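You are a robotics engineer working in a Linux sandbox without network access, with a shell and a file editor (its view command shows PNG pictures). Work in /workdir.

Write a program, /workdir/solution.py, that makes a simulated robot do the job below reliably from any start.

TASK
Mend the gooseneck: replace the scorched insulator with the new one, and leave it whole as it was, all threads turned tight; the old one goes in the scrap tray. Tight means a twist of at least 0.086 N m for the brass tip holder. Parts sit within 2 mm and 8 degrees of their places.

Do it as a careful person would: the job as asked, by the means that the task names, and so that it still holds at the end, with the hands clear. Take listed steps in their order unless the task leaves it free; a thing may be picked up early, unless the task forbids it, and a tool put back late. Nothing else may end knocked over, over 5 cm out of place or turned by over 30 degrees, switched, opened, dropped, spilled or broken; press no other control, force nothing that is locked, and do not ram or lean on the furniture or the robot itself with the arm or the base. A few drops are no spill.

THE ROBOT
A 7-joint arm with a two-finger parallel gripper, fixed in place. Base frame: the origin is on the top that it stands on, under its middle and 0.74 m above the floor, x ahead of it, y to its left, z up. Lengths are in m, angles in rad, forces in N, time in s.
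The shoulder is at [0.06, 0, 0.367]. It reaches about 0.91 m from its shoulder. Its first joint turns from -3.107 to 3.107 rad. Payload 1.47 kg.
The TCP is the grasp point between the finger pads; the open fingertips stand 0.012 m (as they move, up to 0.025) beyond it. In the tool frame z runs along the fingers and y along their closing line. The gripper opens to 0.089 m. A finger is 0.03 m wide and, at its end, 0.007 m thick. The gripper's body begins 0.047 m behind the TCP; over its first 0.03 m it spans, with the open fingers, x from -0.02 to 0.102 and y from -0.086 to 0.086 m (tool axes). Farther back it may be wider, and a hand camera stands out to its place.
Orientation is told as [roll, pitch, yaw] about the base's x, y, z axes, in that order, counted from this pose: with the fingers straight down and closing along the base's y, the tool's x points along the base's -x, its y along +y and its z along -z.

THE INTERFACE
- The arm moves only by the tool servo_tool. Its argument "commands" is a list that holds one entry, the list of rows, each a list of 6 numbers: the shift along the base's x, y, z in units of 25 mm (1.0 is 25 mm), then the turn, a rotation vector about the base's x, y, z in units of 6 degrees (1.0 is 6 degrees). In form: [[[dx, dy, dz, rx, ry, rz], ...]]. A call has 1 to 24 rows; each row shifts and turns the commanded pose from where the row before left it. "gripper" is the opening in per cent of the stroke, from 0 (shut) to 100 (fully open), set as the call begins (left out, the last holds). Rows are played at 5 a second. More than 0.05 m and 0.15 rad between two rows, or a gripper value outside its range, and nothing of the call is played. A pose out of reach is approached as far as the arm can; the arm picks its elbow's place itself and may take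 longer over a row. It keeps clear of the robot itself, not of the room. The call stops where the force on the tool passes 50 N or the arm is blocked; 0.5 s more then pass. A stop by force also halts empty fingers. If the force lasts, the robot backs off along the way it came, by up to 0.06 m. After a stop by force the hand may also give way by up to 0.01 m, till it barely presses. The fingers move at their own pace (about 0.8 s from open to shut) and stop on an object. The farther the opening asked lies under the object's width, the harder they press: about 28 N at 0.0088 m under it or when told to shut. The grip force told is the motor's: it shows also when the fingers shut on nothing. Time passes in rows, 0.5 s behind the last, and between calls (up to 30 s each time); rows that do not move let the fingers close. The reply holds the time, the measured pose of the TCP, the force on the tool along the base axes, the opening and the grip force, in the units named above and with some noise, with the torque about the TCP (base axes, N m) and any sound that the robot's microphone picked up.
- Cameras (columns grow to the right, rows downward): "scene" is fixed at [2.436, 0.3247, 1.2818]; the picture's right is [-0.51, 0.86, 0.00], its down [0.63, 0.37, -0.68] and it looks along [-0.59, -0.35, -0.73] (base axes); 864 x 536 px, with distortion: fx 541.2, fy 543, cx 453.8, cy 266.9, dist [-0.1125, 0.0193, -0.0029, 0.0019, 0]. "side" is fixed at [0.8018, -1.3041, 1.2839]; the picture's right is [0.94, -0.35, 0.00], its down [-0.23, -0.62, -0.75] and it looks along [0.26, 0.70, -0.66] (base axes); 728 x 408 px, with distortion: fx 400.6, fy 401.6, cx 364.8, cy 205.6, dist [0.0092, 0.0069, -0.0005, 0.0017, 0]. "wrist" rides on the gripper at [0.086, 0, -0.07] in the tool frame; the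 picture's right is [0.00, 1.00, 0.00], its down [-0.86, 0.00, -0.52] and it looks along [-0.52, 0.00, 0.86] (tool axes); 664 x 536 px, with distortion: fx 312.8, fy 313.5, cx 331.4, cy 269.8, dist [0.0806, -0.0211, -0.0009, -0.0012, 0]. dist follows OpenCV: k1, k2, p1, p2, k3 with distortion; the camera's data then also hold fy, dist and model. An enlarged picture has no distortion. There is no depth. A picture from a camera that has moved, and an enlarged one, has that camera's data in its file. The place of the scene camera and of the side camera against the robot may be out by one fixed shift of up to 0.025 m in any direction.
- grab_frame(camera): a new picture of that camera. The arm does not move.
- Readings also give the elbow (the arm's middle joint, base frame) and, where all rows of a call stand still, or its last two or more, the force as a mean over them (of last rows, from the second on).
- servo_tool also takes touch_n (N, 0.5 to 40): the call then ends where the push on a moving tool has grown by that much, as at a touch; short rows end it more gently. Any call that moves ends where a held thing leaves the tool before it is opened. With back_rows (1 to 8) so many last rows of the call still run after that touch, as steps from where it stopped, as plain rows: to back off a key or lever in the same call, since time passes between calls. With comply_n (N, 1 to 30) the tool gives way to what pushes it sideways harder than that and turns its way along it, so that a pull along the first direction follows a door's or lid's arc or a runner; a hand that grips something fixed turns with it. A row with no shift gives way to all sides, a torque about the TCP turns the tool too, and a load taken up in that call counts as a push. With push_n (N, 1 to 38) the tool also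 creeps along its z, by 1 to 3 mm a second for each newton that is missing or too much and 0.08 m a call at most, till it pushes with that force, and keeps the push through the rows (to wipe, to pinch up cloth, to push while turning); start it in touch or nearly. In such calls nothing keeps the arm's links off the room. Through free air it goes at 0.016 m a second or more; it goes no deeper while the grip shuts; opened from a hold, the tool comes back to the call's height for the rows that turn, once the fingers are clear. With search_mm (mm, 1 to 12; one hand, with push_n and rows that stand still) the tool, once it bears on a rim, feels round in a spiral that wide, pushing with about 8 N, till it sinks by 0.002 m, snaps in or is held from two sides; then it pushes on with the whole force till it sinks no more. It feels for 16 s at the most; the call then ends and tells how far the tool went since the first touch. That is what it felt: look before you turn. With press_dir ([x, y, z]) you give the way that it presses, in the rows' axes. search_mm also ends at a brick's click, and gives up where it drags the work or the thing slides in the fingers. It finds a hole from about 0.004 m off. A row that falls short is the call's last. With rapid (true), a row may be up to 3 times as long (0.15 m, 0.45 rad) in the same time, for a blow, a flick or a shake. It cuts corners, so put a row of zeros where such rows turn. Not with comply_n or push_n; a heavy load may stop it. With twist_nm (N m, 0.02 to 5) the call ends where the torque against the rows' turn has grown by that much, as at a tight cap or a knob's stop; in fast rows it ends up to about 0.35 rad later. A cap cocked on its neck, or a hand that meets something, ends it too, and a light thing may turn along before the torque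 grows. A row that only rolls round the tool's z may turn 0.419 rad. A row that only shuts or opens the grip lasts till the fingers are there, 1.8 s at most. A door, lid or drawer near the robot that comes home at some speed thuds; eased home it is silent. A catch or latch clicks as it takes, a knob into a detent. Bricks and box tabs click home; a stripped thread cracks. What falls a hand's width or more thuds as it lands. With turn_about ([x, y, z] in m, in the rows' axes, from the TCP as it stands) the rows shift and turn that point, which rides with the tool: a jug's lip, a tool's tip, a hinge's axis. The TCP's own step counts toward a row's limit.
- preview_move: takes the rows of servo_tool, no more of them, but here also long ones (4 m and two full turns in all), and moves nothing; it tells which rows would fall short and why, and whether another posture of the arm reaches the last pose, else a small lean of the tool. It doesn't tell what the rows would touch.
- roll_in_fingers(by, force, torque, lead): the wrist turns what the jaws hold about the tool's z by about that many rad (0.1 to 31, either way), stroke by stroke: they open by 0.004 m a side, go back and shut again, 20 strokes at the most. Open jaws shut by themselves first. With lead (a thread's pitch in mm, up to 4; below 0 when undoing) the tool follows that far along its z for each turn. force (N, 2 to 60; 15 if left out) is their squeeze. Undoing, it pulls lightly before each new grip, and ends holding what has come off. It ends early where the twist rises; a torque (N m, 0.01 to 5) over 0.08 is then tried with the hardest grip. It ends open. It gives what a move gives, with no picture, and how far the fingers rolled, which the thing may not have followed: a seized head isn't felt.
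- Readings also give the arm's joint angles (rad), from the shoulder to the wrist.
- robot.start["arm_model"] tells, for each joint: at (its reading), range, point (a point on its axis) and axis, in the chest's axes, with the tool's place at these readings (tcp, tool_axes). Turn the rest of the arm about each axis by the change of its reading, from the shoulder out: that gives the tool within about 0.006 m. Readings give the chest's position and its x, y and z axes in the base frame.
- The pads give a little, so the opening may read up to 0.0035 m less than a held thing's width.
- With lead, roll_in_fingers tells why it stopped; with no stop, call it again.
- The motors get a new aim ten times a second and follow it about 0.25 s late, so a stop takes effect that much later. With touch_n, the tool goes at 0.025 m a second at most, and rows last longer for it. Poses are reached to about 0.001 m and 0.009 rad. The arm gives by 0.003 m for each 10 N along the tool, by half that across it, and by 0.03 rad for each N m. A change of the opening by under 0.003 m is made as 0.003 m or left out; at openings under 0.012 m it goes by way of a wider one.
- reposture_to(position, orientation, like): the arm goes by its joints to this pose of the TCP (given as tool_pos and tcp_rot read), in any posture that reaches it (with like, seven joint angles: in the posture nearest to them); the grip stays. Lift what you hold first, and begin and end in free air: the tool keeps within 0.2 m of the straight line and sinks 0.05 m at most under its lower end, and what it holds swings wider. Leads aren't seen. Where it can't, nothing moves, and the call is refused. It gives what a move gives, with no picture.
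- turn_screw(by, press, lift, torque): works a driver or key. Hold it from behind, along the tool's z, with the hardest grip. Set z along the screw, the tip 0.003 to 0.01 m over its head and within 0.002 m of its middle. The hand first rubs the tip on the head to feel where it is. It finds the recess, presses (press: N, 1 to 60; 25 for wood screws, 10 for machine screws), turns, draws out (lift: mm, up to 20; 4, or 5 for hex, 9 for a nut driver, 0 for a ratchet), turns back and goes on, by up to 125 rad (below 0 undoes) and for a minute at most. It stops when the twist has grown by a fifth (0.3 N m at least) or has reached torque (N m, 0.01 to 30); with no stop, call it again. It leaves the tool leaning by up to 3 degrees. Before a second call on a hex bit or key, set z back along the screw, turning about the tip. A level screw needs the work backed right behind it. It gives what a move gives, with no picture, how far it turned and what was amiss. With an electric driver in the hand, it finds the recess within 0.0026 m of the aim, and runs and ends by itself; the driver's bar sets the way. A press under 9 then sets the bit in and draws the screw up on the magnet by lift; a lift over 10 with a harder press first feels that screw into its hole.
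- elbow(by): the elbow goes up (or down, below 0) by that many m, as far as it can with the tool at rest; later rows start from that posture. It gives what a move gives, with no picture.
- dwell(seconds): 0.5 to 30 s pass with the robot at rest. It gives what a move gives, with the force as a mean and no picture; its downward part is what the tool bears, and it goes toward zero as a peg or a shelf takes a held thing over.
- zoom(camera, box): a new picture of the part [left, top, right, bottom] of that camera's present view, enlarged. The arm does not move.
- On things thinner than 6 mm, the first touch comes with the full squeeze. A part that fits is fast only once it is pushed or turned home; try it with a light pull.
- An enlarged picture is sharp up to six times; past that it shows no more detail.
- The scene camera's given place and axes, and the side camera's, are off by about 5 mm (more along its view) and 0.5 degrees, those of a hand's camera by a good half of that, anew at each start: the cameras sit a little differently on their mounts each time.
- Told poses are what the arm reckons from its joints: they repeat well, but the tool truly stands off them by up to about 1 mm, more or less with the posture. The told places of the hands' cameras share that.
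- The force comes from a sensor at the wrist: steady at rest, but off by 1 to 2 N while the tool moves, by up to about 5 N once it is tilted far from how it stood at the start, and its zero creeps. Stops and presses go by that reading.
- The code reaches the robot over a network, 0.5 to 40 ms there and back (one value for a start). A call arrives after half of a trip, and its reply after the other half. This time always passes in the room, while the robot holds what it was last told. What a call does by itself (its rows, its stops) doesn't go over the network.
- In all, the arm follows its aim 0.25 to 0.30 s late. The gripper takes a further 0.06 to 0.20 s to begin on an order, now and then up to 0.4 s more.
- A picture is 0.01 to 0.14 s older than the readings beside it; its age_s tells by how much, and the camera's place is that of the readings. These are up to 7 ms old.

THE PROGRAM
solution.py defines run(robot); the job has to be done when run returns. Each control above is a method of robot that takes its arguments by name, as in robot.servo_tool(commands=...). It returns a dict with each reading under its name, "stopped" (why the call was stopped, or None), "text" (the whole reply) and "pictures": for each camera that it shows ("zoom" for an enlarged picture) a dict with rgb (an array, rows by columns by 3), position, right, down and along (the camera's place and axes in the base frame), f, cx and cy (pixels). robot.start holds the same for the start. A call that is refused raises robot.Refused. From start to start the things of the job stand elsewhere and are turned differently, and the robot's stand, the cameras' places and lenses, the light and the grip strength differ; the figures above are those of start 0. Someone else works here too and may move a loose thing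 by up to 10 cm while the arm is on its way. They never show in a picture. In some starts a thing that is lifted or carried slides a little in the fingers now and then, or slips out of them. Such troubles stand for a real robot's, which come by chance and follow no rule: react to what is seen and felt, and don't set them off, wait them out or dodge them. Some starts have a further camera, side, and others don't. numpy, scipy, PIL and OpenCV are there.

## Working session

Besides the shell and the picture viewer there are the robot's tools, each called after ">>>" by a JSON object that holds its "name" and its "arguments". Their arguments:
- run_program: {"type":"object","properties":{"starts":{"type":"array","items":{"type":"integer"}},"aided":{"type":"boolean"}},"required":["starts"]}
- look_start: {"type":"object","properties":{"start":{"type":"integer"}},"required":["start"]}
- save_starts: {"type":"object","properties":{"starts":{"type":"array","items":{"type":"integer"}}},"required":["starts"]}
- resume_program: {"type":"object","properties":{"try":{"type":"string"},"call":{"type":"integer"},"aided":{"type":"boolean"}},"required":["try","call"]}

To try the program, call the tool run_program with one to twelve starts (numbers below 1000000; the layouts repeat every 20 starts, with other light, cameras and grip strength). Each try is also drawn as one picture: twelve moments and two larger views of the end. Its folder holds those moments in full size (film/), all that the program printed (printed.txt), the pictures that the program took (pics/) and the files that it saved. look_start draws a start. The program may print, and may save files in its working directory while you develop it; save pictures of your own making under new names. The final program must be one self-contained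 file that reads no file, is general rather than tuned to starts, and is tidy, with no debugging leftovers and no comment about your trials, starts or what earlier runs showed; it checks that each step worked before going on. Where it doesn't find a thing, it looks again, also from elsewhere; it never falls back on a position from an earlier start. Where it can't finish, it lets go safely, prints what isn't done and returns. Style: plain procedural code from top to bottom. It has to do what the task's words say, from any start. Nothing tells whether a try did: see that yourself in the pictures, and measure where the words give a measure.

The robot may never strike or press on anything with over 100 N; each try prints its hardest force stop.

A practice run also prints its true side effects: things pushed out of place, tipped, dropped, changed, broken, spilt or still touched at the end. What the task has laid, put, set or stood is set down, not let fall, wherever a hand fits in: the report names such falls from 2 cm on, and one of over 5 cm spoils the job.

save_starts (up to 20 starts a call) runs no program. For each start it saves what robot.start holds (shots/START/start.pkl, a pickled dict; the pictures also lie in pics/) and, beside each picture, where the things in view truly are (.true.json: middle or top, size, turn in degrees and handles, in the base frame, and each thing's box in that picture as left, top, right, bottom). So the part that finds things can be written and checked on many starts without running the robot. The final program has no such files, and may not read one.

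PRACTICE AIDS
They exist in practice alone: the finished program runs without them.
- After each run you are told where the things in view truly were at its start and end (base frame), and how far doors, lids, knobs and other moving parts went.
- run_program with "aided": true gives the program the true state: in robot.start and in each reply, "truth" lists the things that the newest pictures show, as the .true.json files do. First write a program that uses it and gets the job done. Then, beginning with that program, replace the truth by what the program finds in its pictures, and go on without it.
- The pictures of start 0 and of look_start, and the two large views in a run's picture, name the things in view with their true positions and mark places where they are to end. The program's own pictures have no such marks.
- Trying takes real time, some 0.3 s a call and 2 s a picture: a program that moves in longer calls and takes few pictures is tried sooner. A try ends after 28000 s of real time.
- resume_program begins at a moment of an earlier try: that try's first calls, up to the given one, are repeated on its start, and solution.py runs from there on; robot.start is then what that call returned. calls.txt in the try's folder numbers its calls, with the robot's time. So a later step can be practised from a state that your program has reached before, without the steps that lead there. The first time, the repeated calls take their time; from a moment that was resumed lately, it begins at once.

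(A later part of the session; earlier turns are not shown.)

>>> {"name": "run_program", "arguments": {"starts": [20,21,22,23,24,25,26,27,28,29,30,31], "aided": true}}

```text
start 20: the program ran to its end; ended at 534 s after 303 calls; force stops 0; side effects: none; picture: runs/030_start20/film.png
truly, at the start (base frame, m): new insulator middle [0.406, 0.118, 0.007], turned -152.0 degrees; brass tip holder middle [0.53, 0.205, 0.142], turned -175.0 degrees; copper gas shroud middle [0.53, 0.205, 0.138], turned -175.0 degrees; scorched insulator middle [0.53, 0.205, 0.107], turned -175.0 degrees; scrap tray top [0.672, 0.29, 0.004], turned 45.0 degrees
truly, at the end (base frame, m): new insulator middle [0.53, 0.205, 0.107], turned -158.0 degrees; brass tip holder middle [0.53, 0.205, 0.142], turned 32.0 degrees; copper gas shroud middle [0.53, 0.205, 0.138], turned -173.0 degrees; scorched insulator middle [0.671, 0.289, 0.011], turned 143.0 degrees; scrap tray top [0.672, 0.29, 0.004], turned 45.0 degrees; scrap tray middle [0.672, 0.29, 0.015], turned 45.0 degrees; torch gooseneck middle [0.43, 0.196, 0.061], turned -175.0 degrees
truly, parts that move: brown mailer right inner wall turns from 90 (shut) to 0 (open) degrees: 0 at the start, 0 to 0 on the way, 0 at the end
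The gooseneck is mended.

start 21: the program ran to its end; ended at 514 s after 299 calls; force stops 0; side effects: none; picture: runs/030_start21/film.png
truly, at the start (base frame, m): new insulator middle [0.273, 0.331, 0.007], turned -73.0 degrees; brass tip holder middle [0.23, 0.47, 0.142], turned -130.0 degrees; copper gas shroud middle [0.23, 0.47, 0.138], turned -130.0 degrees; scorched insulator middle [0.23, 0.47, 0.107], turned -130.0 degrees; scrap tray top [0.27, 0.63, 0.004], turned 90.0 degrees; leaflet middle [-0.126, 0.442, 0.133], turned 89.0 degrees; torch gooseneck middle [0.166, 0.393, 0.061], turned -130.0 degrees
truly, at the end (base frame, m): new insulator middle [0.231, 0.47, 0.107], turned -91.0 degrees; brass tip holder middle [0.23, 0.47, 0.142], turned -162.0 degrees; copper gas shroud middle [0.23, 0.47, 0.138], turned -127.0 degrees; scorched insulator middle [0.269, 0.633, 0.011], turned 172.0 degrees; scrap tray top [0.27, 0.63, 0.004], turned 90.0 degrees; scrap tray middle [0.27, 0.63, 0.015], turned 90.0 degrees; torch gooseneck middle [0.166, 0.393, 0.061], turned -130.0 degrees
truly, parts that move: brown mailer right inner wall turns from 90 (shut) to 0 (open) degrees: 0 at the start, 0 to 0 on the way, 0 at the end; brown mailer right wall top turns from 90 (shut) to 0 (open) degrees: 0 at the start, 0 to 0 on the way, 0 at the end
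The gooseneck is mended.

start 22: the program ran to its end; ended at 543 s after 317 calls; force stops 0; side effects: none; picture: runs/030_start22/film.png
truly, at the start (base frame, m): new insulator middle [0.447, 0.18, 0.007], turned -167.0 degrees; brass tip holder middle [0.53, 0.276, 0.142], turned -175.0 degrees; copper gas shroud middle [0.53, 0.276, 0.138], turned -175.0 degrees; scorched insulator middle [0.53, 0.276, 0.107], turned -175.0 degrees; scrap tray top [0.672, 0.361, 0.004], turned 45.0 degrees; torch gooseneck middle [0.431, 0.267, 0.061], turned -175.0 degrees
truly, at the end (base frame, m): new insulator middle [0.531, 0.275, 0.107], turned 170.0 degrees; brass tip holder middle [0.53, 0.276, 0.142], turned -83.0 degrees; copper gas shroud middle [0.53, 0.276, 0.138], turned -175.0 degrees; scorched insulator middle [0.67, 0.363, 0.011], turned 122.0 degrees; scrap tray top [0.672, 0.361, 0.004], turned 45.0 degrees; scrap tray middle [0.672, 0.361, 0.015], turned 45.0 degrees; torch gooseneck middle [0.43, 0.267, 0.061], turned -175.0 degrees
truly, parts that move: brown mailer right inner wall turns from 90 (shut) to 0 (open) degrees: 0 at the start, 0 to 0 on the way, 0 at the end; brown mailer right outer wall turns from 90 (shut) to 0 (open) degrees: 0 at the start, 0 to 0 on the way, 0 at the end; brown mailer right back ear turns from 90 (shut) to 0 (open) degrees: 0 at the start, 0 to 0 on the way, 0 at the end; brown mailer right front ear turns from 90 (shut) to 0 (open) degrees: -0 at the start, -0 to -0 on the way, -0 at the end
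Trying again: the new insulator is no longer where it was.
The gooseneck is mended.

start 23: the program ran to its end; ended at 546 s after 315 calls; force stops 0; side effects: none; picture: runs/030_start23/film.png
truly, at the start (base frame, m): new insulator middle [0.37, 0.434, 0.007], turned -58.0 degrees; copper gas shroud middle [0.23, 0.52, 0.138], turned -130.0 degrees; scorched insulator middle [0.23, 0.52, 0.107], turned -130.0 degrees; scrap tray top [0.27, 0.68, 0.004], turned 90.0 degrees; leaflet middle [-0.105, 0.444, 0.133], turned 95.0 degrees
truly, at the end (base frame, m): new insulator middle [0.231, 0.519, 0.107], turned -70.0 degrees; brass tip holder middle [0.231, 0.519, 0.142], turned -41.0 degrees; copper gas shroud middle [0.231, 0.519, 0.138], turned -127.0 degrees; scorched insulator middle [0.271, 0.68, 0.011], turned 173.0 degrees; scrap tray top [0.27, 0.681, 0.004], turned 90.0 degrees; scrap tray middle [0.27, 0.681, 0.015], turned 90.0 degrees; torch gooseneck middle [0.166, 0.443, 0.061], turned -130.0 degrees
truly, parts that move: brown mailer right inner wall turns from 90 (shut) to 0 (open) degrees: 0 at the start, 0 to 0 on the way, 0 at the end
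The gooseneck is mended.

start 24: the program ran to its end; ended at 535 s after 301 calls; force stops 0; side effects: none; picture: runs/030_start24/film.png
truly, at the start (base frame, m): new insulator middle [0.201, 0.302, 0.007], turned -99.0 degrees; gas diffuser middle [0.23, 0.47, 0.136], turned -130.0 degrees; brass tip holder middle [0.23, 0.47, 0.142], turned -130.0 degrees; copper gas shroud middle [0.23, 0.47, 0.138], turned -130.0 degrees; scrap tray top [0.27, 0.63, 0.004], turned 90.0 degrees; torch gooseneck middle [0.166, 0.393, 0.061], turned -130.0 degrees
truly, at the end (base frame, m): new insulator middle [0.23, 0.469, 0.107], turned -119.0 degrees; brass tip holder middle [0.231, 0.469, 0.142], turned 79.0 degrees; copper gas shroud middle [0.231, 0.469, 0.138], turned -126.0 degrees; scorched insulator middle [0.27, 0.632, 0.011], turned 170.0 degrees; scrap tray top [0.27, 0.63, 0.004], turned 90.0 degrees; scrap tray middle [0.27, 0.63, 0.015], turned 90.0 degrees; torch gooseneck middle [0.166, 0.393, 0.061], turned -130.0 degrees
truly, parts that move: brown mailer right inner wall turns from 90 (shut) to 0 (open) degrees: 0 at the start, 0 to 0 on the way, 0 at the end; brown mailer right wall top turns from 90 (shut) to 0 (open) degrees: 0 at the start, 0 to 0 on the way, 0 at the end; brown mailer right outer wall turns from 90 (shut) to 0 (open) degrees: 0 at the start, 0 to 0 on the way, 0 at the end; brown mailer right back ear turns from 90 (shut) to 0 (open) degrees: 0 at the start, 0 to 0 on the way, 0 at the end
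The gooseneck is mended.

start 25: the program ran to its end; ended at 540 s after 319 calls; force stops 0; side effects: none; picture: runs/030_start25/film.png
truly, at the start (base frame, m): new insulator middle [0.287, 0.509, 0.007], turned -73.0 degrees; brass tip holder middle [0.18, 0.52, 0.142], turned -130.0 degrees; copper gas shroud middle [0.18, 0.52, 0.138], turned -130.0 degrees; scorched insulator middle [0.18, 0.52, 0.107], turned -130.0 degrees; scrap tray top [0.22, 0.68, 0.004], turned 90.0 degrees; torch gooseneck middle [0.116, 0.443, 0.061], turned -130.0 degrees
truly, at the end (base frame, m): new insulator middle [0.18, 0.52, 0.107], turned -90.0 degrees; brass tip holder middle [0.18, 0.52, 0.142], turned -33.0 degrees; copper gas shroud middle [0.18, 0.52, 0.138], turned -127.0 degrees; scorched insulator middle [0.217, 0.67, 0.011], turned 137.0 degrees; scrap tray top [0.22, 0.68, 0.004], turned 90.0 degrees; scrap tray middle [0.22, 0.68, 0.015], turned 90.0 degrees; torch gooseneck middle [0.115, 0.443, 0.061], turned -130.0 degrees
truly, parts that move: brown mailer right inner wall turns from 90 (shut) to 0 (open) degrees: 0 at the start, 0 to 0 on the way, 0 at the end
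Trying again: the new insulator is no longer where it was.
The gooseneck is mended.

start 26: the program ran to its end; ended at 543 s after 301 calls; force stops 0; side effects: none; picture: runs/030_start26/film.png
truly, at the start (base frame, m): new insulator middle [0.352, 0.116, 0.007], turned -139.0 degrees; brass tip holder middle [0.53, 0.205, 0.142], turned -175.0 degrees; copper gas shroud middle [0.53, 0.205, 0.138], turned -175.0 degrees; scorched insulator middle [0.53, 0.205, 0.107], turned -175.0 degrees; scrap tray top [0.672, 0.29, 0.004], turned 45.0 degrees; torch gooseneck middle [0.431, 0.196, 0.061], turned -175.0 degrees
truly, at the end (base frame, m): new insulator middle [0.53, 0.205, 0.107], turned -160.0 degrees; brass tip holder middle [0.53, 0.205, 0.142], turned 33.0 degrees; copper gas shroud middle [0.53, 0.205, 0.138], turned -165.0 degrees; scorched insulator middle [0.672, 0.289, 0.011], turned 148.0 degrees; scrap tray top [0.672, 0.29, 0.004], turned 45.0 degrees; scrap tray middle [0.672, 0.29, 0.015], turned 45.0 degrees; torch gooseneck middle [0.431, 0.196, 0.061], turned -175.0 degrees
truly, parts that move: brown mailer right inner wall turns from 90 (shut) to 0 (open) degrees: 0 at the start, 0 to 0 on the way, 0 at the end; brown mailer right back ear turns from 90 (shut) to 0 (open) degrees: 0 at the start, 0 to 0 on the way, 0 at the end; brown mailer right outer wall turns from 90 (shut) to 0 (open) degrees: 0 at the start, 0 to 0 on the way, 0 at the end
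The gooseneck is mended.

start 27: the program ran to its end; ended at 522 s after 300 calls; force stops 0; side effects: none; picture: runs/030_start27/film.png
truly, at the start (base frame, m): new insulator middle [0.42, 0.052, 0.007], turned -160.0 degrees; copper gas shroud middle [0.53, 0.205, 0.138], turned -175.0 degrees; scorched insulator middle [0.53, 0.205, 0.107], turned -175.0 degrees; scrap tray top [0.672, 0.29, 0.004], turned 45.0 degrees; leaflet middle [0.27, 0.424, 0.133], turned 40.0 degrees; torch gooseneck middle [0.431, 0.196, 0.061], turned -175.0 degrees
truly, at the end (base frame, m): new insulator middle [0.53, 0.205, 0.107], turned -170.0 degrees; brass tip holder middle [0.53, 0.205, 0.142], turned 31.0 degrees; copper gas shroud middle [0.53, 0.205, 0.138], turned -172.0 degrees; scorched insulator middle [0.672, 0.29, 0.011], turned 147.0 degrees; scrap tray top [0.672, 0.29, 0.004], turned 45.0 degrees; scrap tray middle [0.672, 0.29, 0.015], turned 45.0 degrees; torch gooseneck middle [0.43, 0.196, 0.061], turned -175.0 degrees
truly, parts that move: brown mailer right inner wall turns from 90 (shut) to 0 (open) degrees: 0 at the start, 0 to 0 on the way, 0 at the end; brown mailer right wall top turns from 90 (shut) to 0 (open) degrees: 0 at the start, 0 to 0 on the way, 0 at the end; brown mailer right outer wall turns from 90 (shut) to 0 (open) degrees: 0 at the start, 0 to 0 on the way, 0 at the end; brown mailer right front ear turns from 90 (shut) to 0 (open) degrees: -0 at the start, -0 to -0 on the way, -0 at the end; brown mailer right back ear turns from 90 (shut) to 0 (open) degrees: 0 at the start, 0 to 0 on the way, 0 at the end
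The gooseneck is mended.

start 28: the program ran to its end; ended at 516 s after 303 calls; force stops 0; side effects: none; picture: runs/030_start28/film.png
truly, at the start (base frame, m): new insulator middle [0.22, 0.494, 0.007], turned -65.0 degrees; brass tip holder middle [0.18, 0.57, 0.142], turned -130.0 degrees; copper gas shroud middle [0.18, 0.57, 0.138], turned -130.0 degrees; scorched insulator middle [0.18, 0.57, 0.107], turned -130.0 degrees; scrap tray top [0.22, 0.73, 0.004], turned 90.0 degrees; leaflet middle [-0.155, 0.528, 0.133], turned 84.0 degrees; torch gooseneck middle [0.116, 0.493, 0.061], turned -130.0 degrees
truly, at the end (base frame, m): new insulator middle [0.18, 0.569, 0.107], turned -54.0 degrees; brass tip holder middle [0.18, 0.569, 0.142], turned 86.0 degrees; copper gas shroud middle [0.18, 0.569, 0.138], turned -130.0 degrees; scorched insulator middle [0.218, 0.73, 0.011], turned -115.0 degrees; scrap tray top [0.22, 0.73, 0.004], turned 90.0 degrees; scrap tray middle [0.22, 0.73, 0.015], turned 90.0 degrees; torch gooseneck middle [0.116, 0.493, 0.061], turned -130.0 degrees; leaflet middle [-0.155, 0.528, 0.133], turned 84.0 degrees
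truly, parts that move: brown mailer right inner wall turns from 90 (shut) to 0 (open) degrees: 0 at the start, 0 to 0 on the way, 0 at the end; brown mailer right wall top turns from 90 (shut) to 0 (open) degrees: 0 at the start, 0 to 0 on the way, 0 at the end; brown mailer right outer wall turns from 90 (shut) to 0 (open) degrees: 0 at the start, 0 to 0 on the way, 0 at the end
The gooseneck is mended.

start 29: the program ran to its end; ended at 725 s after 389 calls; force stops 0; side effects: none; picture: runs/030_start29/film.png
truly, at the start (base frame, m): new insulator middle [0.385, 0.463, 0.007], turned -74.0 degrees; brass tip holder middle [0.28, 0.47, 0.142], turned -130.0 degrees; copper gas shroud middle [0.28, 0.47, 0.138], turned -130.0 degrees; scorched insulator middle [0.28, 0.47, 0.107], turned -130.0 degrees; scrap tray top [0.32, 0.63, 0.004], turned 90.0 degrees; leaflet middle [-0.086, 0.474, 0.133], turned 84.0 degrees; torch gooseneck middle [0.216, 0.393, 0.061], turned -130.0 degrees
truly, at the end (base frame, m): new insulator middle [0.281, 0.47, 0.107], turned -95.0 degrees; brass tip holder middle [0.281, 0.469, 0.142], turned 14.0 degrees; copper gas shroud middle [0.281, 0.469, 0.138], turned -130.0 degrees; scorched insulator middle [0.321, 0.632, 0.011], turned -172.0 degrees; scrap tray top [0.32, 0.63, 0.004], turned 90.0 degrees; scrap tray middle [0.32, 0.63, 0.015], turned 90.0 degrees; torch gooseneck middle [0.216, 0.393, 0.061], turned -130.0 degrees
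truly, parts that move: brown mailer right inner wall turns from 90 (shut) to 0 (open) degrees: 0 at the start, 0 to 0 on the way, 0 at the end; brown mailer right wall top turns from 90 (shut) to 0 (open) degrees: 0 at the start, 0 to 0 on the way, 0 at the end; brown mailer right outer wall turns from 90 (shut) to 0 (open) degrees: 0 at the start, 0 to 0 on the way, 0 at the end; brown mailer right front ear turns from 90 (shut) to 0 (open) degrees: -0 at the start, -0 to -0 on the way, -0 at the end; brown mailer right back ear turns from 90 (shut) to 0 (open) degrees: 0 at the start, 0 to 0 on the way, 0 at the end
Trying again: the tip holder slipped out of the fingers.
Trying again: the tip holder has to be stood up and taken afresh.
Trying again: the tip holder slipped out of the fingers.
Trying again: the tip holder has to be stood up and taken afresh.
The gooseneck is mended.

start 30: the program ran to its end; ended at 527 s after 305 calls; force stops 0; side effects: none; picture: runs/030_start30/film.png
truly, at the start (base frame, m): new insulator middle [0.36, 0.402, 0.007], turned -98.0 degrees; brass tip holder middle [0.28, 0.47, 0.142], turned -130.0 degrees; copper gas shroud middle [0.28, 0.47, 0.138], turned -130.0 degrees; scorched insulator middle [0.28, 0.47, 0.107], turned -130.0 degrees; scrap tray top [0.32, 0.63, 0.004], turned 90.0 degrees; leaflet middle [-0.048, 0.485, 0.133], turned 94.0 degrees; torch gooseneck middle [0.216, 0.393, 0.061], turned -130.0 degrees
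truly, at the end (base frame, m): new insulator middle [0.28, 0.47, 0.107], turned -118.0 degrees; brass tip holder middle [0.279, 0.47, 0.142], turned 74.0 degrees; copper gas shroud middle [0.279, 0.47, 0.138], turned -130.0 degrees; scorched insulator middle [0.321, 0.632, 0.011], turned -171.0 degrees; scrap tray top [0.32, 0.63, 0.004], turned 90.0 degrees; scrap tray middle [0.32, 0.63, 0.015], turned 90.0 degrees; torch gooseneck middle [0.215, 0.393, 0.061], turned -130.0 degrees; leaflet middle [-0.048, 0.485, 0.133], turned 94.0 degrees
truly, parts that move: brown mailer right inner wall turns from 90 (shut) to 0 (open) degrees: 0 at the start, 0 to 0 on the way, 0 at the end; brown mailer right wall top turns from 90 (shut) to 0 (open) degrees: 0 at the start, 0 to 0 on the way, 0 at the end
The gooseneck is mended.

start 31: the program ran to its end; ended at 534 s after 305 calls; force stops 0; side effects: none; picture: runs/030_start31/film.png
truly, at the start (base frame, m): new insulator middle [0.473, 0.096, 0.007], turned -99.0 degrees; brass tip holder middle [0.53, 0.276, 0.142], turned -175.0 degrees; copper gas shroud middle [0.53, 0.276, 0.138], turned -175.0 degrees; scorched insulator middle [0.53, 0.276, 0.107], turned -175.0 degrees; scrap tray top [0.672, 0.361, 0.004], turned 45.0 degrees; torch gooseneck middle [0.431, 0.267, 0.061], turned -175.0 degrees; fittings pack middle [0.212, -0.057, 0.013], turned 131.0 degrees
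truly, at the end (base frame, m): new insulator middle [0.53, 0.276, 0.107], turned -113.0 degrees; brass tip holder middle [0.53, 0.276, 0.142], turned 97.0 degrees; copper gas shroud middle [0.53, 0.276, 0.138], turned -174.0 degrees; scorched insulator middle [0.672, 0.362, 0.011], turned 124.0 degrees; scrap tray top [0.672, 0.361, 0.004], turned 45.0 degrees; scrap tray middle [0.672, 0.361, 0.015], turned 45.0 degrees; torch gooseneck middle [0.43, 0.267, 0.061], turned -175.0 degrees
truly, parts that move: brown mailer right inner wall turns from 90 (shut) to 0 (open) degrees: 0 at the start, 0 to 0 on the way, 0 at the end; brown mailer right wall top turns from 90 (shut) to 0 (open) degrees: 0 at the start, 0 to 0 on the way, 0 at the end; brown mailer right front ear turns from 90 (shut) to 0 (open) degrees: -0 at the start, -0 to -0 on the way, -0 at the end; brown mailer right outer wall turns from 90 (shut) to 0 (open) degrees: 0 at the start, 0 to 0 on the way, 0 at the end
The gooseneck is mended.
```

```bash
cd /workdir; ls; wc -l src/*; cat mk.sh; ls runs | tail -20
```

```text
__pycache__
dev
mk.sh
pics
runs
shots
solution.py
src
start0
   77 src/10_head.py
   92 src/20_geom.py
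  163 src/30_match.py
  124 src/40_map.py
  171 src/50_move.py
  381 src/60_look.py
  158 src/70_plan.py
  213 src/80_handle.py
  114 src/90_job.py
 1493 total
#!/bin/bash
# mk.sh final | dev [extra.py]
cd /workdir
if [ "$1" = final ]; then cat src/*.py > solution.py; else cat src/*.py dev/footer.py $2 > solution.py; fi
python -m py_compile solution.py && wc -l solution.py
028_start504
028_start605
028_start706
028_start807
029_start120
029_start121
029_start122
029_start125
030_start20
030_start21
030_start22
030_start23
030_start24
030_start25
030_start26
030_start27
030_start28
030_start29
030_start30
030_start31
```

```bash
cd /workdir; cat src/10_head.py src/20_geom.py src/30_match.py
```

```text
"""Mend the gooseneck of a MIG torch: swap its scorched insulator for the new one.

The shroud, the diffuser and the tip holder are taken off and stood on the bench, the old
insulator goes in the scrap tray, and the stack is built up again on the new insulator.
Parts are found by matching their outlines in enlarged pictures of the wrist camera.
Lengths are in m, but for the parts' sections, which are in mm.
"""
from itertools import product
from types import SimpleNamespace

import cv2
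import numpy as np
from scipy.optimize import least_squares
from scipy.spatial.transform import Rotation

X, Y, Z = np.eye(3)

job = SimpleNamespace()     # what is known of the robot and the bench; filled in by run()


class Trouble(Exception):
    """A step did not work and has to be done again."""


class GiveUp(Exception):
    """The job cannot be finished."""


# ---------------------------------------------------------------- the parts

def make_part(name, section, hexagon=0.0, **facts):
    """A turned part. section: its (radius, height) corners; hexagon: how high its flats reach.

    seat: the height of its foot on the neck; entry: how low it gets there without force, and
    leeway: how far over that it may be let go; grip: the TCP's height over its foot when it is
    taken from above; narrowest: the least opening that can hold it; rests: the tilts in degrees
    at which it can lie on the bench; hem, slant: how far from its foot, and at what pitch of
    the hand, it is best taken when it lies on its side.
    """
    section = np.array(section, float)
    solid = np.zeros((800, 200), np.uint8)
    cv2.fillPoly(solid, [np.round(section * 10).astype(np.int32) + [0, 10]], 1)
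    return SimpleNamespace(name=name, section=section / 1000, hexagon=hexagon / 1000,
                           solid=cv2.erode(solid, np.ones((5, 5), np.uint8)) > 0,
                           radius=section[:, 0].max() / 1000, length=section[:, 1].max() / 1000,
                           place=None, **facts)


INSULATOR = dict(section=[(6.3, 0), (13.5, 0), (13.5, 4), (10, 4), (10, 13.5), (9.5, 14), (6.3, 14)],
                 seat=0.100, entry=0.100, leeway=0.016, grip=0.031, narrowest=0.0128, rests=(0, 90, 110, 180),
                 hem=-0.001, slant=-14)
OLD = make_part('scorched insulator', **INSULATOR)
NEW = make_part('new insulator', **INSULATOR)
HOLDER = make_part('tip holder', [(4, 0), (8.5, 0), (8.5, 14), (6, 14), (6, 26.8), (4.3, 27.8),
                                  (4.3, 38), (4.5, 38), (4.5, 50), (2.4, 56), (0, 56), (0, 10),
                                  (4, 10)], hexagon=14,
                   seat=0.114, entry=0.119, leeway=0.0022, grip=0.028, narrowest=0.004, rests=(0, 95), hem=0.0, slant=-17)
DIFFUSER = make_part('gas diffuser', [(6.3, 0), (9, 0), (9.5, 0.5), (9.5, 15.5), (9, 16), (6.3, 16)],
                     seat=0.128, entry=0.128, leeway=0.012, grip=0.029, narrowest=0.0128, rests=(0, 90), hem=0.0, slant=-7)
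SHROUD = make_part('gas shroud', [(10.5, 0), (13.45, 0), (13.45, 16), (13, 22), (13, 45),
                                  (10.5, 68), (7.9, 68)],
                   seat=0.104, entry=0.106, leeway=0.012, grip=0.044, narrowest=0.0195, rests=(0, 90, 180), hem=0.012, slant=-21)
MOUTH = make_part('mouth of the shroud', [(7.9, 0), (10.5, 0), (10.5, 0.01), (7.9, 0.01)], seat=0.172)
STUD = make_part('neck', [(0, 0), (13, 0), (13, 5), (6, 5), (6, 17.5), (5, 18.5), (4, 18.5),
                          (4, 26.3), (3, 27.5), (0, 27.5)], seat=0.095)
PARTS = (OLD, NEW, HOLDER, DIFFUSER, SHROUD)

THREAD_PITCH = 0.00125
SEATED = 0.0013             # how far over its seat a part may seem to be
TIGHT = 0.15                # N m, with a margin over what the task asks for

PLATE_SIZE = np.array([0.3, 0.1, 0.012])
TRAY_SIZE = np.array([0.13, 0.1, 0.03])
TRAY_FLOOR = 0.004
NECK_TO_PLATE = 0.1         # from the neck to the middle of the torch's plate
# The torch's tube and its clamps: from, to (along the plate, from the neck), half width, top.
TORCH_BOXES = ((-0.012, 0.13, 0.013, 0.072), (0.125, 0.25, 0.031, 0.09))


# ---------------------------------------------------------------- geometry

def unit(v):
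    return v / (np.linalg.norm(v, axis=-1, keepdims=True) + 1e-12)


def wrap(angle):
    return (angle + np.pi) % (2 * np.pi) - np.pi


def heading(v):
    return np.arctan2(v[1], v[0])


def turned(vector):
    """The rotation matrix of a rotation vector."""
    return Rotation.from_rotvec(vector).as_matrix()


def pose(point, frame=np.eye(3)):
    """A pose as a 4 x 4 matrix. That of a part lies in its foot, with z along its axis."""
    result = np.eye(4)
    result[:3, :3], result[:3, 3] = frame, point
    return result


def shifted(place, shift):
    return pose(shift) @ place


def swung(place, pivot, vector):
    """A pose turned about a point by a rotation vector."""
    return pose(pivot, turned(vector)) @ shifted(place, -pivot)


def apply(place, points):
    return points @ place[:3, :3].T + place[:3, 3]


def at(point, height):
    return np.array([point[0], point[1], height])


def apart(a, b):
    """The level distance between points."""
    return np.linalg.norm((a - b)[..., :2], axis=-1)


def levelled(place):
    """The axes of a pose with z set straight up or down, whichever is nearer."""
    up = np.sign(place[2, 2])
    return turned(Z * heading(place[:3, 0])) @ np.diag([1, up, up])


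def is_lying(place):
    return abs(place[2, 2]) < 0.8


def middle(part, place):
    return apply(place, Z * part.length / 2)


def circle(part, r, z, angle):
    """Points round a part at one corner of its section, in its own frame."""
    if part.hexagon and r == part.radius:
        r = r / np.cos(angle % (np.pi / 3) - np.pi / 6)
    return np.stack([r * np.cos(angle), r * np.sin(angle), np.full(len(angle), z)], -1)


def skin(part, place):
    """Points on the surface of a part."""
    angle = np.linspace(0, 2 * np.pi, 24, endpoint=False)
    return apply(place, np.concatenate([circle(part, r, z, angle) for r, z in part.section]))


def lowest(part, place):
    return skin(part, place)[:, 2].min()


def pierces(part, place, points, eye):
    """Which lines of sight from points to the eye pass through a part."""
    points, eye = apply(np.linalg.inv(place), points), apply(np.linalg.inv(place), eye)
    rays = points[:, None] + unit(eye - points)[:, None] * np.geomspace(0.0005, 0.07, 70)[:, None]
    radius = np.hypot(rays[..., 0], rays[..., 1])
    if part.hexagon:
        angle = np.arctan2(rays[..., 1], rays[..., 0]) % (np.pi / 3) - np.pi / 6
        flats = (rays[..., 2] < part.hexagon) & (radius > 0.007)
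        radius = np.where(flats, radius * np.cos(angle), radius)
    return part.solid[np.clip(np.round(rays[..., 2] * 1e4 + 10).astype(int), 0, 799),
                      np.minimum(np.round(radius * 1e4).astype(int), 199)].any(1)


# ---------------------------------------------------------------- matching outlines

def make_view(picture, mount=np.eye(4)):
    """A picture with its camera; mount is how the camera truly sits, against its told pose."""
    axes = np.array([picture['right'], picture['down'], picture['along']]).T
    told = pose(picture['position'], Rotation.from_matrix(axes).as_matrix())
    return SimpleNamespace(rgb=np.asarray(picture['rgb'], np.float32), told=told,
                           camera=told @ mount,
                           f=np.array([picture['f'], picture.get('fy', picture['f'])]),
                           centre=np.array([picture['cx'], picture['cy']]),
                           dist=picture.get('dist'), tool=None, gap=0.0, blockers=[], edges={})


def project(view, points):
    """Pixels of points; those that the lens cannot see lie far outside the picture."""
    local = apply(np.linalg.inv(view.camera), points)
    xy = local[..., :2] / np.maximum(local[..., 2:], 1e-4)
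    r2 = (xy ** 2).sum(-1, keepdims=True)
    if view.dist is not None:
        k1, k2, p1, p2, k3 = view.dist
        p = np.array([p2, p1])
        xy = xy * (1 + r2 * (k1 + r2 * (k2 + r2 * k3)) + 2 * (xy @ p)[..., None]) + r2 * p
    return np.where(r2 < 2.2, xy * view.f + view.centre, -1e4)


def sample(image, pixels):
    """The image's values at a two-dimensional array of pixels, zero outside it."""
    pixels = np.clip(pixels, -1e4, 1e4).astype(np.float32)
    return cv2.remap(image, pixels[..., 0], pixels[..., 1], cv2.INTER_LINEAR)


def behind_hand(view, points):
    """Which points the fingers hide from the wrist camera."""
    to_tool = np.linalg.inv(view.tool)
    points, eye = apply(to_tool, points), apply(to_tool, view.camera[:3, 3])
    hidden = np.zeros(points.shape[:-1], bool)
    for x in (-0.014, 0.0, 0.014):
        share = (x - eye[0]) / (points[..., 0] - eye[0] - 1e-9)
        _, y, z = np.moveaxis(eye + share[..., None] * (points - eye), -1, 0)
        outside = np.abs(y) - view.gap / 2
        finger = (outside > -0.0005) & (outside < 0.012 + 0.9 * (0.026 - z)) & (z < 0.026)
        hidden |= (share > 0) & (share < 1) & (finger | (z < -0.04))
    return hidden


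def outline(view, part, place):
    """The edges of a part that the camera sees: points on them and their directions."""
    eye = apply(np.linalg.inv(place), view.camera[:3, 3])
    lines = []
    for before, (r, z), after in zip(np.roll(part.section, 1, 0), part.section,
                                     np.roll(part.section, -1, 0)):
        bend = unit((r, z) - before) @ unit(after - (r, z))
        if r > 0 and bend < 0.8:
            lines.append(circle(part, r, z, np.linspace(0, 2 * np.pi, 73)))
        rise = after[1] - z
        if rise > 0.003:
            slope = (after[0] - r) / rise
            graze = (r + slope * (eye[2] - z)) / np.hypot(*eye[:2])
            if z < part.hexagon:
                angles = np.arange(6) * np.pi / 3
            else:
                angles = heading(eye) + np.arccos(np.clip(graze, -1, 1)) * np.array([-1, 1])
                angles = angles[:2 * int(abs(graze) < 1)]
            for low, high in zip(circle(part, r, z, angles), circle(part, *after, angles)):
                lines.append(np.linspace(low, high, int(rise / 0.001) + 1))
    points = apply(place, np.concatenate([(line[1:] + line[:-1]) / 2 for line in lines]))
    steps = np.concatenate([np.diff(line, axis=0) for line in lines]) @ place[:3, :3].T

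    hidden = pierces(part, place, points, view.camera[:3, 3])
    for other in view.blockers:
        if other is not part and apart(other.place[:3, 3], place[:3, 3]) < 0.06:
            hidden |= pierces(other, other.place, points, view.camera[:3, 3])
    if view.tool is not None:
        hidden |= behind_hand(view, points)
    return points[~hidden], steps[~hidden]


def edge_field(view, blur):
    """Per pixel the doubled direction of the colour gradient, of length 1 at a clear edge,
    and whether the picture is so washed out there that it could hide an edge."""
    blur = round(2 ** (np.round(2 * np.log2(max(blur, 1.2))) / 2), 1)
    if blur not in view.edges:
        smooth = cv2.GaussianBlur(view.rgb, (0, 0), blur)
        gx = cv2.Sobel(smooth, cv2.CV_32F, 1, 0, scale=blur / 8)
        gy = cv2.Sobel(smooth, cv2.CV_32F, 0, 1, scale=blur / 8)
        xx, yy, xy = [cv2.transform(g, np.ones((1, 3))) for g in (gx * gx, gy * gy, gx * gy)]
        faint = 0.05 * cv2.transform(smooth, np.ones((1, 3)) / 3) + 0.6
        total = xx + yy + faint ** 2
        view.edges[blur] = np.dstack([(xx - yy) / total, 2 * xy / total, smooth.min(2) > 248])
    return view.edges[blur]


def pixels_per_m(view, point):
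    return view.f[0] / np.linalg.norm(point - view.camera[:3, 3])


def support(view, part, place, shifts, blur):
    """For each shift of the part, how well the picture's edges bear out its outline (up to 1)."""
    points, steps = outline(view, part, place)
    if len(points) < 20:
        return np.zeros(len(shifts))
    along = project(view, points + steps) - project(view, points)
    weight = np.linalg.norm(along, axis=1) + 1e-9
    wanted = np.stack([along[:, 1] ** 2 - along[:, 0] ** 2, -2 * along[:, 0] * along[:, 1],
                       0.3 * weight ** 2], -1)
    field = edge_field(view, blur * pixels_per_m(view, points.mean(0)))
    found = sample(field, project(view, points + shifts[:, None]))
    return (found * wanted / weight[:, None]).sum((1, 2)) / weight.sum()


def refine(view, part, place, shifts, turns):
    """Draw the outline onto the nearest edges. The rows of shifts and of turns give the ways
    the part is free to move, each as long as that move is likely to be."""
    smooth = cv2.GaussianBlur(view.rgb, (0, 0), 1.0)
    moved = np.zeros(len(shifts) + len(turns))
    for reach in (0.0012, 0.001, 0.0008, 0.0006, 0.0005, 0.0004, 0.0003):
        points, steps = outline(view, part, place)
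        if len(points) < 20:
            break
        pivot, pixels = middle(part, place), project(view, points)
        normal = unit(project(view, points + steps) - pixels) @ np.array([[0, 1], [-1, 0]])
        span = max(reach * pixels_per_m(view, pivot), 2.0)
        offsets = np.linspace(-span, span, 25)
        across = sample(smooth, pixels[:, None] + offsets[:, None] * normal[:, None])
        slope = np.linalg.norm(np.gradient(across, offsets, axis=1), axis=2)
        slope /= across.mean((1, 2))[:, None] + 10
        peak = (slope / (slope.max(1, keepdims=True) + 1e-6)) ** 8 + 1e-9
        error = peak @ offsets / peak.sum(1)
        trust = np.minimum(slope.max(1) / 0.05, 1) ** 2 * (np.abs(error) < 0.85 * span)
        motions = [np.broadcast_to(s, points.shape) for s in shifts]
        motions += [np.cross(t, points - pivot) for t in turns]
        effect = np.stack([((project(view, points + 0.01 * m) - pixels) * normal).sum(1) * 100
                           for m in motions], 1)
        change = np.zeros(len(moved))
        for _ in range(6):
            weight = 0.1 * trust / (1 + ((error - effect @ change) / (0.3 * span)) ** 2) ** 2
            change = np.linalg.solve(effect.T * weight @ effect + np.eye(len(moved)),
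                                     effect.T * weight @ error - moved)
        moved += change
        place = swung(place, pivot, change[len(shifts):] @ np.reshape(turns, (-1, 3)))
        place = shifted(place, change[:len(shifts)] @ np.array(shifts))
    return place


def grid(first, second, reach):
    """Shifts within reach along two directions."""
    steps = np.arange(-reach, reach + 1e-6, max(0.001, reach / 20))
    shifts = (steps[:, None, None] * first + steps[:, None] * second).reshape(-1, 3)
    return shifts[np.linalg.norm(shifts, axis=1) <= reach * 1.05]


def match(view, part, guesses, offsets, shifts, turns=()):
    """Try each guessed pose at all offsets and refine the best; gives (support, pose)."""
    tried = []
    for guess in guesses:
        scores = support(view, part, guess, offsets, 0.0005)
        tried.append((scores.max(), shifted(guess, offsets[scores.argmax()])))
    tried.sort(key=lambda entry: -entry[0])
    refined = [refine(view, part, place, shifts, turns) for _, place in tried[:3]]
    scores = [support(view, part, place, np.zeros((1, 3)), 0.0002)[0] for place in refined]
    return max(scores), refined[int(np.argmax(scores))]
```

```bash
cd /workdir; cat src/40_map.py src/50_move.py
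```

```text
# ---------------------------------------------------------------- mapping the bench

CELL = 0.003
CELLS = np.stack(np.meshgrid(*[np.arange(-1, 1, CELL)] * 2, [0.0]), -1)[:, :, 0]


def colours(view):
    """Masks of the bench's green, the torch plate's blue, the tray's red and the whole picture."""
    r, g, b = np.moveaxis(np.log(cv2.GaussianBlur(view.rgb, (0, 0), 0.8) + 4), -1, 0)
    green = (g - r > 0.07) & (g - b > 0.05) & (g - b < 0.5) & (2 * g - r - b > 0.22)
    blue = (b - g > 0.09) & (b - r > 0.11)
    red = (r - g > 0.45) & (np.abs(g - b) < 0.35)
    return np.dstack([green, blue, red, np.ones_like(red)]).astype(np.float32)


def chart(views, height):
    """Maps of where any of the views shows green, blue, red, anything, taken to be that high."""
    maps = np.zeros(CELLS.shape[:2] + (4,), bool)
    for view in views:
        shown = sample(colours(view), project(view, CELLS + Z * height)) > 0.5
        if view.tool is not None:
            shown &= ~behind_hand(view, CELLS + Z * height)[..., None]
        maps |= shown
    return np.moveaxis(maps, -1, 0)


def lookup(layer, points):
    """A map layer's values at points."""
    index = np.clip(np.round((points[..., :2] + 1) / CELL).astype(int), 0, len(CELLS) - 1)
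    return layer[index[..., 1], index[..., 0]]


def disc(radius):
    return cv2.getStructuringElement(cv2.MORPH_ELLIPSE, (2 * int(radius / CELL) + 1,) * 2)


def depth_inside(mask):
    return cv2.distanceTransform(mask.astype(np.uint8), cv2.DIST_L2, 5) * CELL


def bench_top(green):
    """The bench as a mask: the rectangle round all large green patches."""
    green = cv2.morphologyEx(green.astype(np.uint8), cv2.MORPH_OPEN, disc(0.012))
    patches = cv2.findContours(green, cv2.RETR_EXTERNAL, cv2.CHAIN_APPROX_SIMPLE)[0]
    patches = [patch for patch in patches if cv2.contourArea(patch) * CELL ** 2 > 0.02]
    top = np.zeros_like(green)
    if patches:
        corners = cv2.boxPoints(cv2.minAreaRect(np.concatenate(patches)))
        cv2.fillConvexPoly(top, np.round(corners).astype(np.int32), 1)
    return top > 0


def fit_box(own, green, size):
    """The pose of the rectangle that covers most of its own colour and least green, or None."""
    own = cv2.morphologyEx(own.astype(np.uint8), cv2.MORPH_OPEN, disc(0.003))
    evidence = own - (green & (own == 0)).astype(np.float32)
    half = int(np.hypot(*size[:2]) / 2 / CELL) + 4
    likely = cv2.blur(np.float32(own), (half, half)) * cv2.blur(np.float32(green), (2 * half,) * 2)
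    row, column = np.unravel_index(likely.argmax(), own.shape)
    window = np.s_[max(row - 2 * half, 0):row + 2 * half, max(column - 2 * half, 0):column + 2 * half]
    y, x = np.mgrid[-half:half + 1, -half:half + 1] * CELL
    best, found = 0.15, None
    for angle in np.radians(np.arange(0, 180, 1.5)):
        out = np.maximum(np.abs(x * np.cos(angle) + y * np.sin(angle)) - size[0] / 2,
                         np.abs(y * np.cos(angle) - x * np.sin(angle)) - size[1] / 2)
        box = np.clip(0.5 - out / CELL, 0, 1)
        score = cv2.filter2D(evidence[window], -1, box / box.sum(), borderType=cv2.BORDER_CONSTANT)
        if score.max() > best:
            best = score.max()
            found = pose(CELLS[window][np.unravel_index(score.argmax(), score.shape)], turned(Z * angle))
    return found


def within(box, size, points, margin=0.0):
    """Whether points lie over a rectangle."""
    local = apply(np.linalg.inv(box), points)
    return (np.abs(local[..., :2]) < size[:2] / 2 + margin).all(-1)


def floor_under(points):
    """The height of what things rest on there: the torch's plate, the tray or the bench."""
    height = PLATE_SIZE[2] * within(job.torch @ pose(X * NECK_TO_PLATE), PLATE_SIZE, points)
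    if job.tray is not None:
        height = height + TRAY_FLOOR * within(job.tray, TRAY_SIZE, points)
    return height


def neck(height=0.0):
    """A point on the axis of the neck."""
    return at(job.torch[:3, 3], height)


def stack_top():
    return max(skin(part, part.place)[:, 2].max() for part in job.stack)


def on_neck(part):
    return any(other is part for other in job.stack)


def leave_neck(part):
    job.stack = [other for other in job.stack if other is not part]


def slab(start, end, half_width, height):
    """Points that cover a level rectangle."""
    x, y = np.meshgrid(np.linspace(start, end, int((end - start) / 0.005) + 2),
                       np.linspace(-half_width, half_width, int(half_width / 0.0025) + 2))
    return np.stack([x.ravel(), y.ravel(), np.full(x.size, height)], -1)


def obstacles(but):
    """Points on top of everything that the hand has to miss when it handles a part."""
    plate = (NECK_TO_PLATE - PLATE_SIZE[0] / 2, NECK_TO_PLATE + PLATE_SIZE[0] / 2,
             PLATE_SIZE[1] / 2, PLATE_SIZE[2])
    points = [job.clutter] + [apply(job.torch, slab(*box)) for box in (plate, *TORCH_BOXES)]
    points += [skin(part, part.place) for part in (STUD, *PARTS)
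               if part is not but and part.place is not None and not (on_neck(but) and on_neck(part))]
    if job.tray is not None:
        rim = slab(-TRAY_SIZE[0] / 2, TRAY_SIZE[0] / 2, TRAY_SIZE[1] / 2, TRAY_SIZE[2])
        points.append(apply(job.tray, rim[~within(np.eye(4), TRAY_SIZE, rim, -0.007)]))
    return np.concatenate(points)


# ---------------------------------------------------------------- moving

SHOULDER = np.array([0.06, 0.0, 0.367])
DOWN = np.diag([-1.0, 1.0, -1.0])       # the tool's axes at zero roll, pitch and yaw
FULL_OPENING = 0.0888
FINGERTIP = 0.0255                      # how far the nearly shut fingers reach past the TCP
SURVEY_HEIGHT = 0.32
SAFE_HEIGHT = 0.215                     # the empty hand passes over the whole torch


def hand(point, yaw, pitch=0.0):
    """A tool pose with a level closing line. A pitch over zero raises the camera's side."""
    return pose(point, turned(Z * yaw) @ turned(Y * pitch) @ DOWN)


def angles_of(tool):
    return Rotation.from_matrix(tool[:3, :3] @ DOWN).as_euler('xyz')


def natural_yaw(point):
    """The yaw that leaves the last joint in the middle of its range, with the camera outward."""
    return heading(point - SHOULDER) - np.pi


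def swing_of(tool):
    """About how far the last joint is from the middle of its range in this pose."""
    return wrap(natural_yaw(tool[:3, 3]) - angles_of(tool)[2])


def in_reach(tool):
    wrist = apply(tool, Z * -0.244) - SHOULDER
    nearest = 0.32 if wrist[2] < -0.17 else 0.2     # a low wrist has to keep off the robot's base
    return np.linalg.norm(wrist) < 0.7 and np.hypot(*wrist[:2]) > nearest and abs(swing_of(tool)) < 2.7


def tool_now():
    frame = Rotation.from_euler('xyz', job.reading['tcp_rot']).as_matrix() @ DOWN
    return pose(job.reading['tool_pos'], frame)


def follow(path, **options):
    """Lead the tool through a list of poses; gives whether a touch or a twist stopped it."""
    rows = []
    for start, end in zip([job.aim] + path, path):
        turn = Rotation.from_matrix(end[:3, :3] @ start[:3, :3].T).as_rotvec()
        rows.append(np.r_[(end - start)[:3, 3] / 0.025, turn / np.radians(6)].tolist())
    for first in range(0, len(rows), 24):
        job.reading = job.robot.servo_tool(commands=[rows[first:first + 24]], **options)
        stopped, short = job.reading['stopped'] or '', 'out of reach' in job.reading['text']
        if stopped or short:
            break
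    astray = np.linalg.norm((tool_now() - path[-1])[:3, 3]) > 0.002
    job.aim = tool_now() if stopped or short or astray else path[-1]
    part = job.held
    if part is not None and (job.reading['finger_gap'] < part.narrowest or 'left the tool' in stopped):
        leave_neck(part)
        job.held = part.place = None
        raise Trouble(f'the {part.name} slipped out of the fingers')
    if short:
        job.shunned.append(path[-1])
        raise Trouble('a pose was out of reach')
    return bool(stopped)


def move(goal, step=0.03, turn=0.14, unwind=False, **options):
    """Go straight to a pose. With unwind, turn whichever way keeps the last joint in range."""
    start, end = job.aim[:3, 3], goal[:3, 3]
    first = angles_of(job.aim)
    change = wrap(angles_of(goal) - first)
    if unwind:
        joint = job.reading['joint angles'][6] + wrap(natural_yaw(end) - natural_yaw(start))
        change[2] = joint - wrap(joint - change[2])
    count = int(np.ceil(max(np.linalg.norm(end - start) / step, np.abs(change).sum() / turn) - 0.01))
    path = [pose(start + share * (end - start),
                 Rotation.from_euler('xyz', first + share * change).as_matrix() @ DOWN)
            for share in np.linspace(0, 1, count + 1)[1:]]
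    return count > 0 and follow(path, **options)


def move_gently(goal, **options):
    """Move through what should be free air, ready to stop at a touch."""
    if move(goal, step=0.02, touch_n=5, **options):
        job.shunned.append(goal)
        raise Trouble('the hand touched something on its way')


def at_height(tool, height):
    return pose(at(tool[:3, 3], height), tool[:3, :3])


def move_exactly(goal, **options):
    """Move on from where the tool reads to be, which takes out the error of the last move."""
    job.aim = tool_now()
    return move(goal, **options)


def set_opening(gap):
    follow([job.aim], gripper=100 * gap / FULL_OPENING)
    job.aim = tool_now()


def release_gap():
    return np.clip(job.reading['finger_gap'] + 0.018, 0.03, FULL_OPENING)


def let_go():
    if job.held is not None:
        job.held.place = tool_now() @ job.hold
        job.held = None
    set_opening(release_gap())


def hang(tool):
    """How far below the TCP the fingers or the held part reach in this pose."""
    depth = FINGERTIP + 0.004
    if job.held is not None:
        depth = max(depth, tool[2, 3] - lowest(job.held, tool @ job.hold))
        if not job.hold_seen:
            depth = FINGERTIP + job.held.length
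    return depth


def passing_height(*tools):
    if job.held is None:
        return SAFE_HEIGHT
    return stack_top() + 0.012 + max(hang(tool) for tool in tools)


def rise():
    """Go straight up until the hand and what it holds can pass over the neck."""
    height = passing_height(job.aim)
    if job.aim[2, 3] < height - 0.002:
        move(at_height(job.aim, height), step=0.012)


def straighten_arm():
    """Bring the elbow back over the arm, from where it cannot drift into the joints' limits."""
    move(at_height(job.aim, max(job.aim[2, 3], SURVEY_HEIGHT)))
    like = [heading(job.aim[:3, 3] - SHOULDER), 0.3, 0, 1.8, 0, 1.1, swing_of(job.aim)]
    try:
        job.reading = job.robot.reposture_to(position=job.reading['tool_pos'],
                                             orientation=job.reading['tcp_rot'], like=like)
    except job.robot.Refused:
        job.reading = job.robot.elbow(by=0.3)
    job.aim = tool_now()


def travel(goal):
    """Rise and go to the pose over the goal at which the neck can still be passed."""
    rise()
    if job.held is None and abs(job.reading['joint angles'][2]) > 0.95:
        straighten_arm()
    ends = [hand(tool[:3, 3], yaw, min(pitch, 0.55))
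            for tool in (job.aim, goal) for _, pitch, yaw in [angles_of(tool)]]
    height = max(passing_height(job.aim, goal, *ends), goal[2, 3])
    go = move if job.held is None else move_gently
    if angles_of(job.aim)[1] > 0.6 or job.aim[2, 3] < height - 0.004:
        go(at_height(ends[0], max(height, job.aim[2, 3])))
    go(at_height(ends[1], height), unwind=True)
    move(at_height(goal, height))


def hover(point, swing=0.0, height=SAFE_HEIGHT):
    """Bring the hand over a point; where the arm does not reach so far, lean towards it."""
    distance = apart(point, SHOULDER)
    near = np.clip(distance, 0.25, 0.66)
    point = at(SHOULDER + unit(at(point - SHOULDER, 0)) * near, height)
    pitch = np.arctan2(distance - near, height) if swing == 0 else 0.0
    travel(hand(point, natural_yaw(point) - swing, np.clip(pitch, 0, 0.5)))
```

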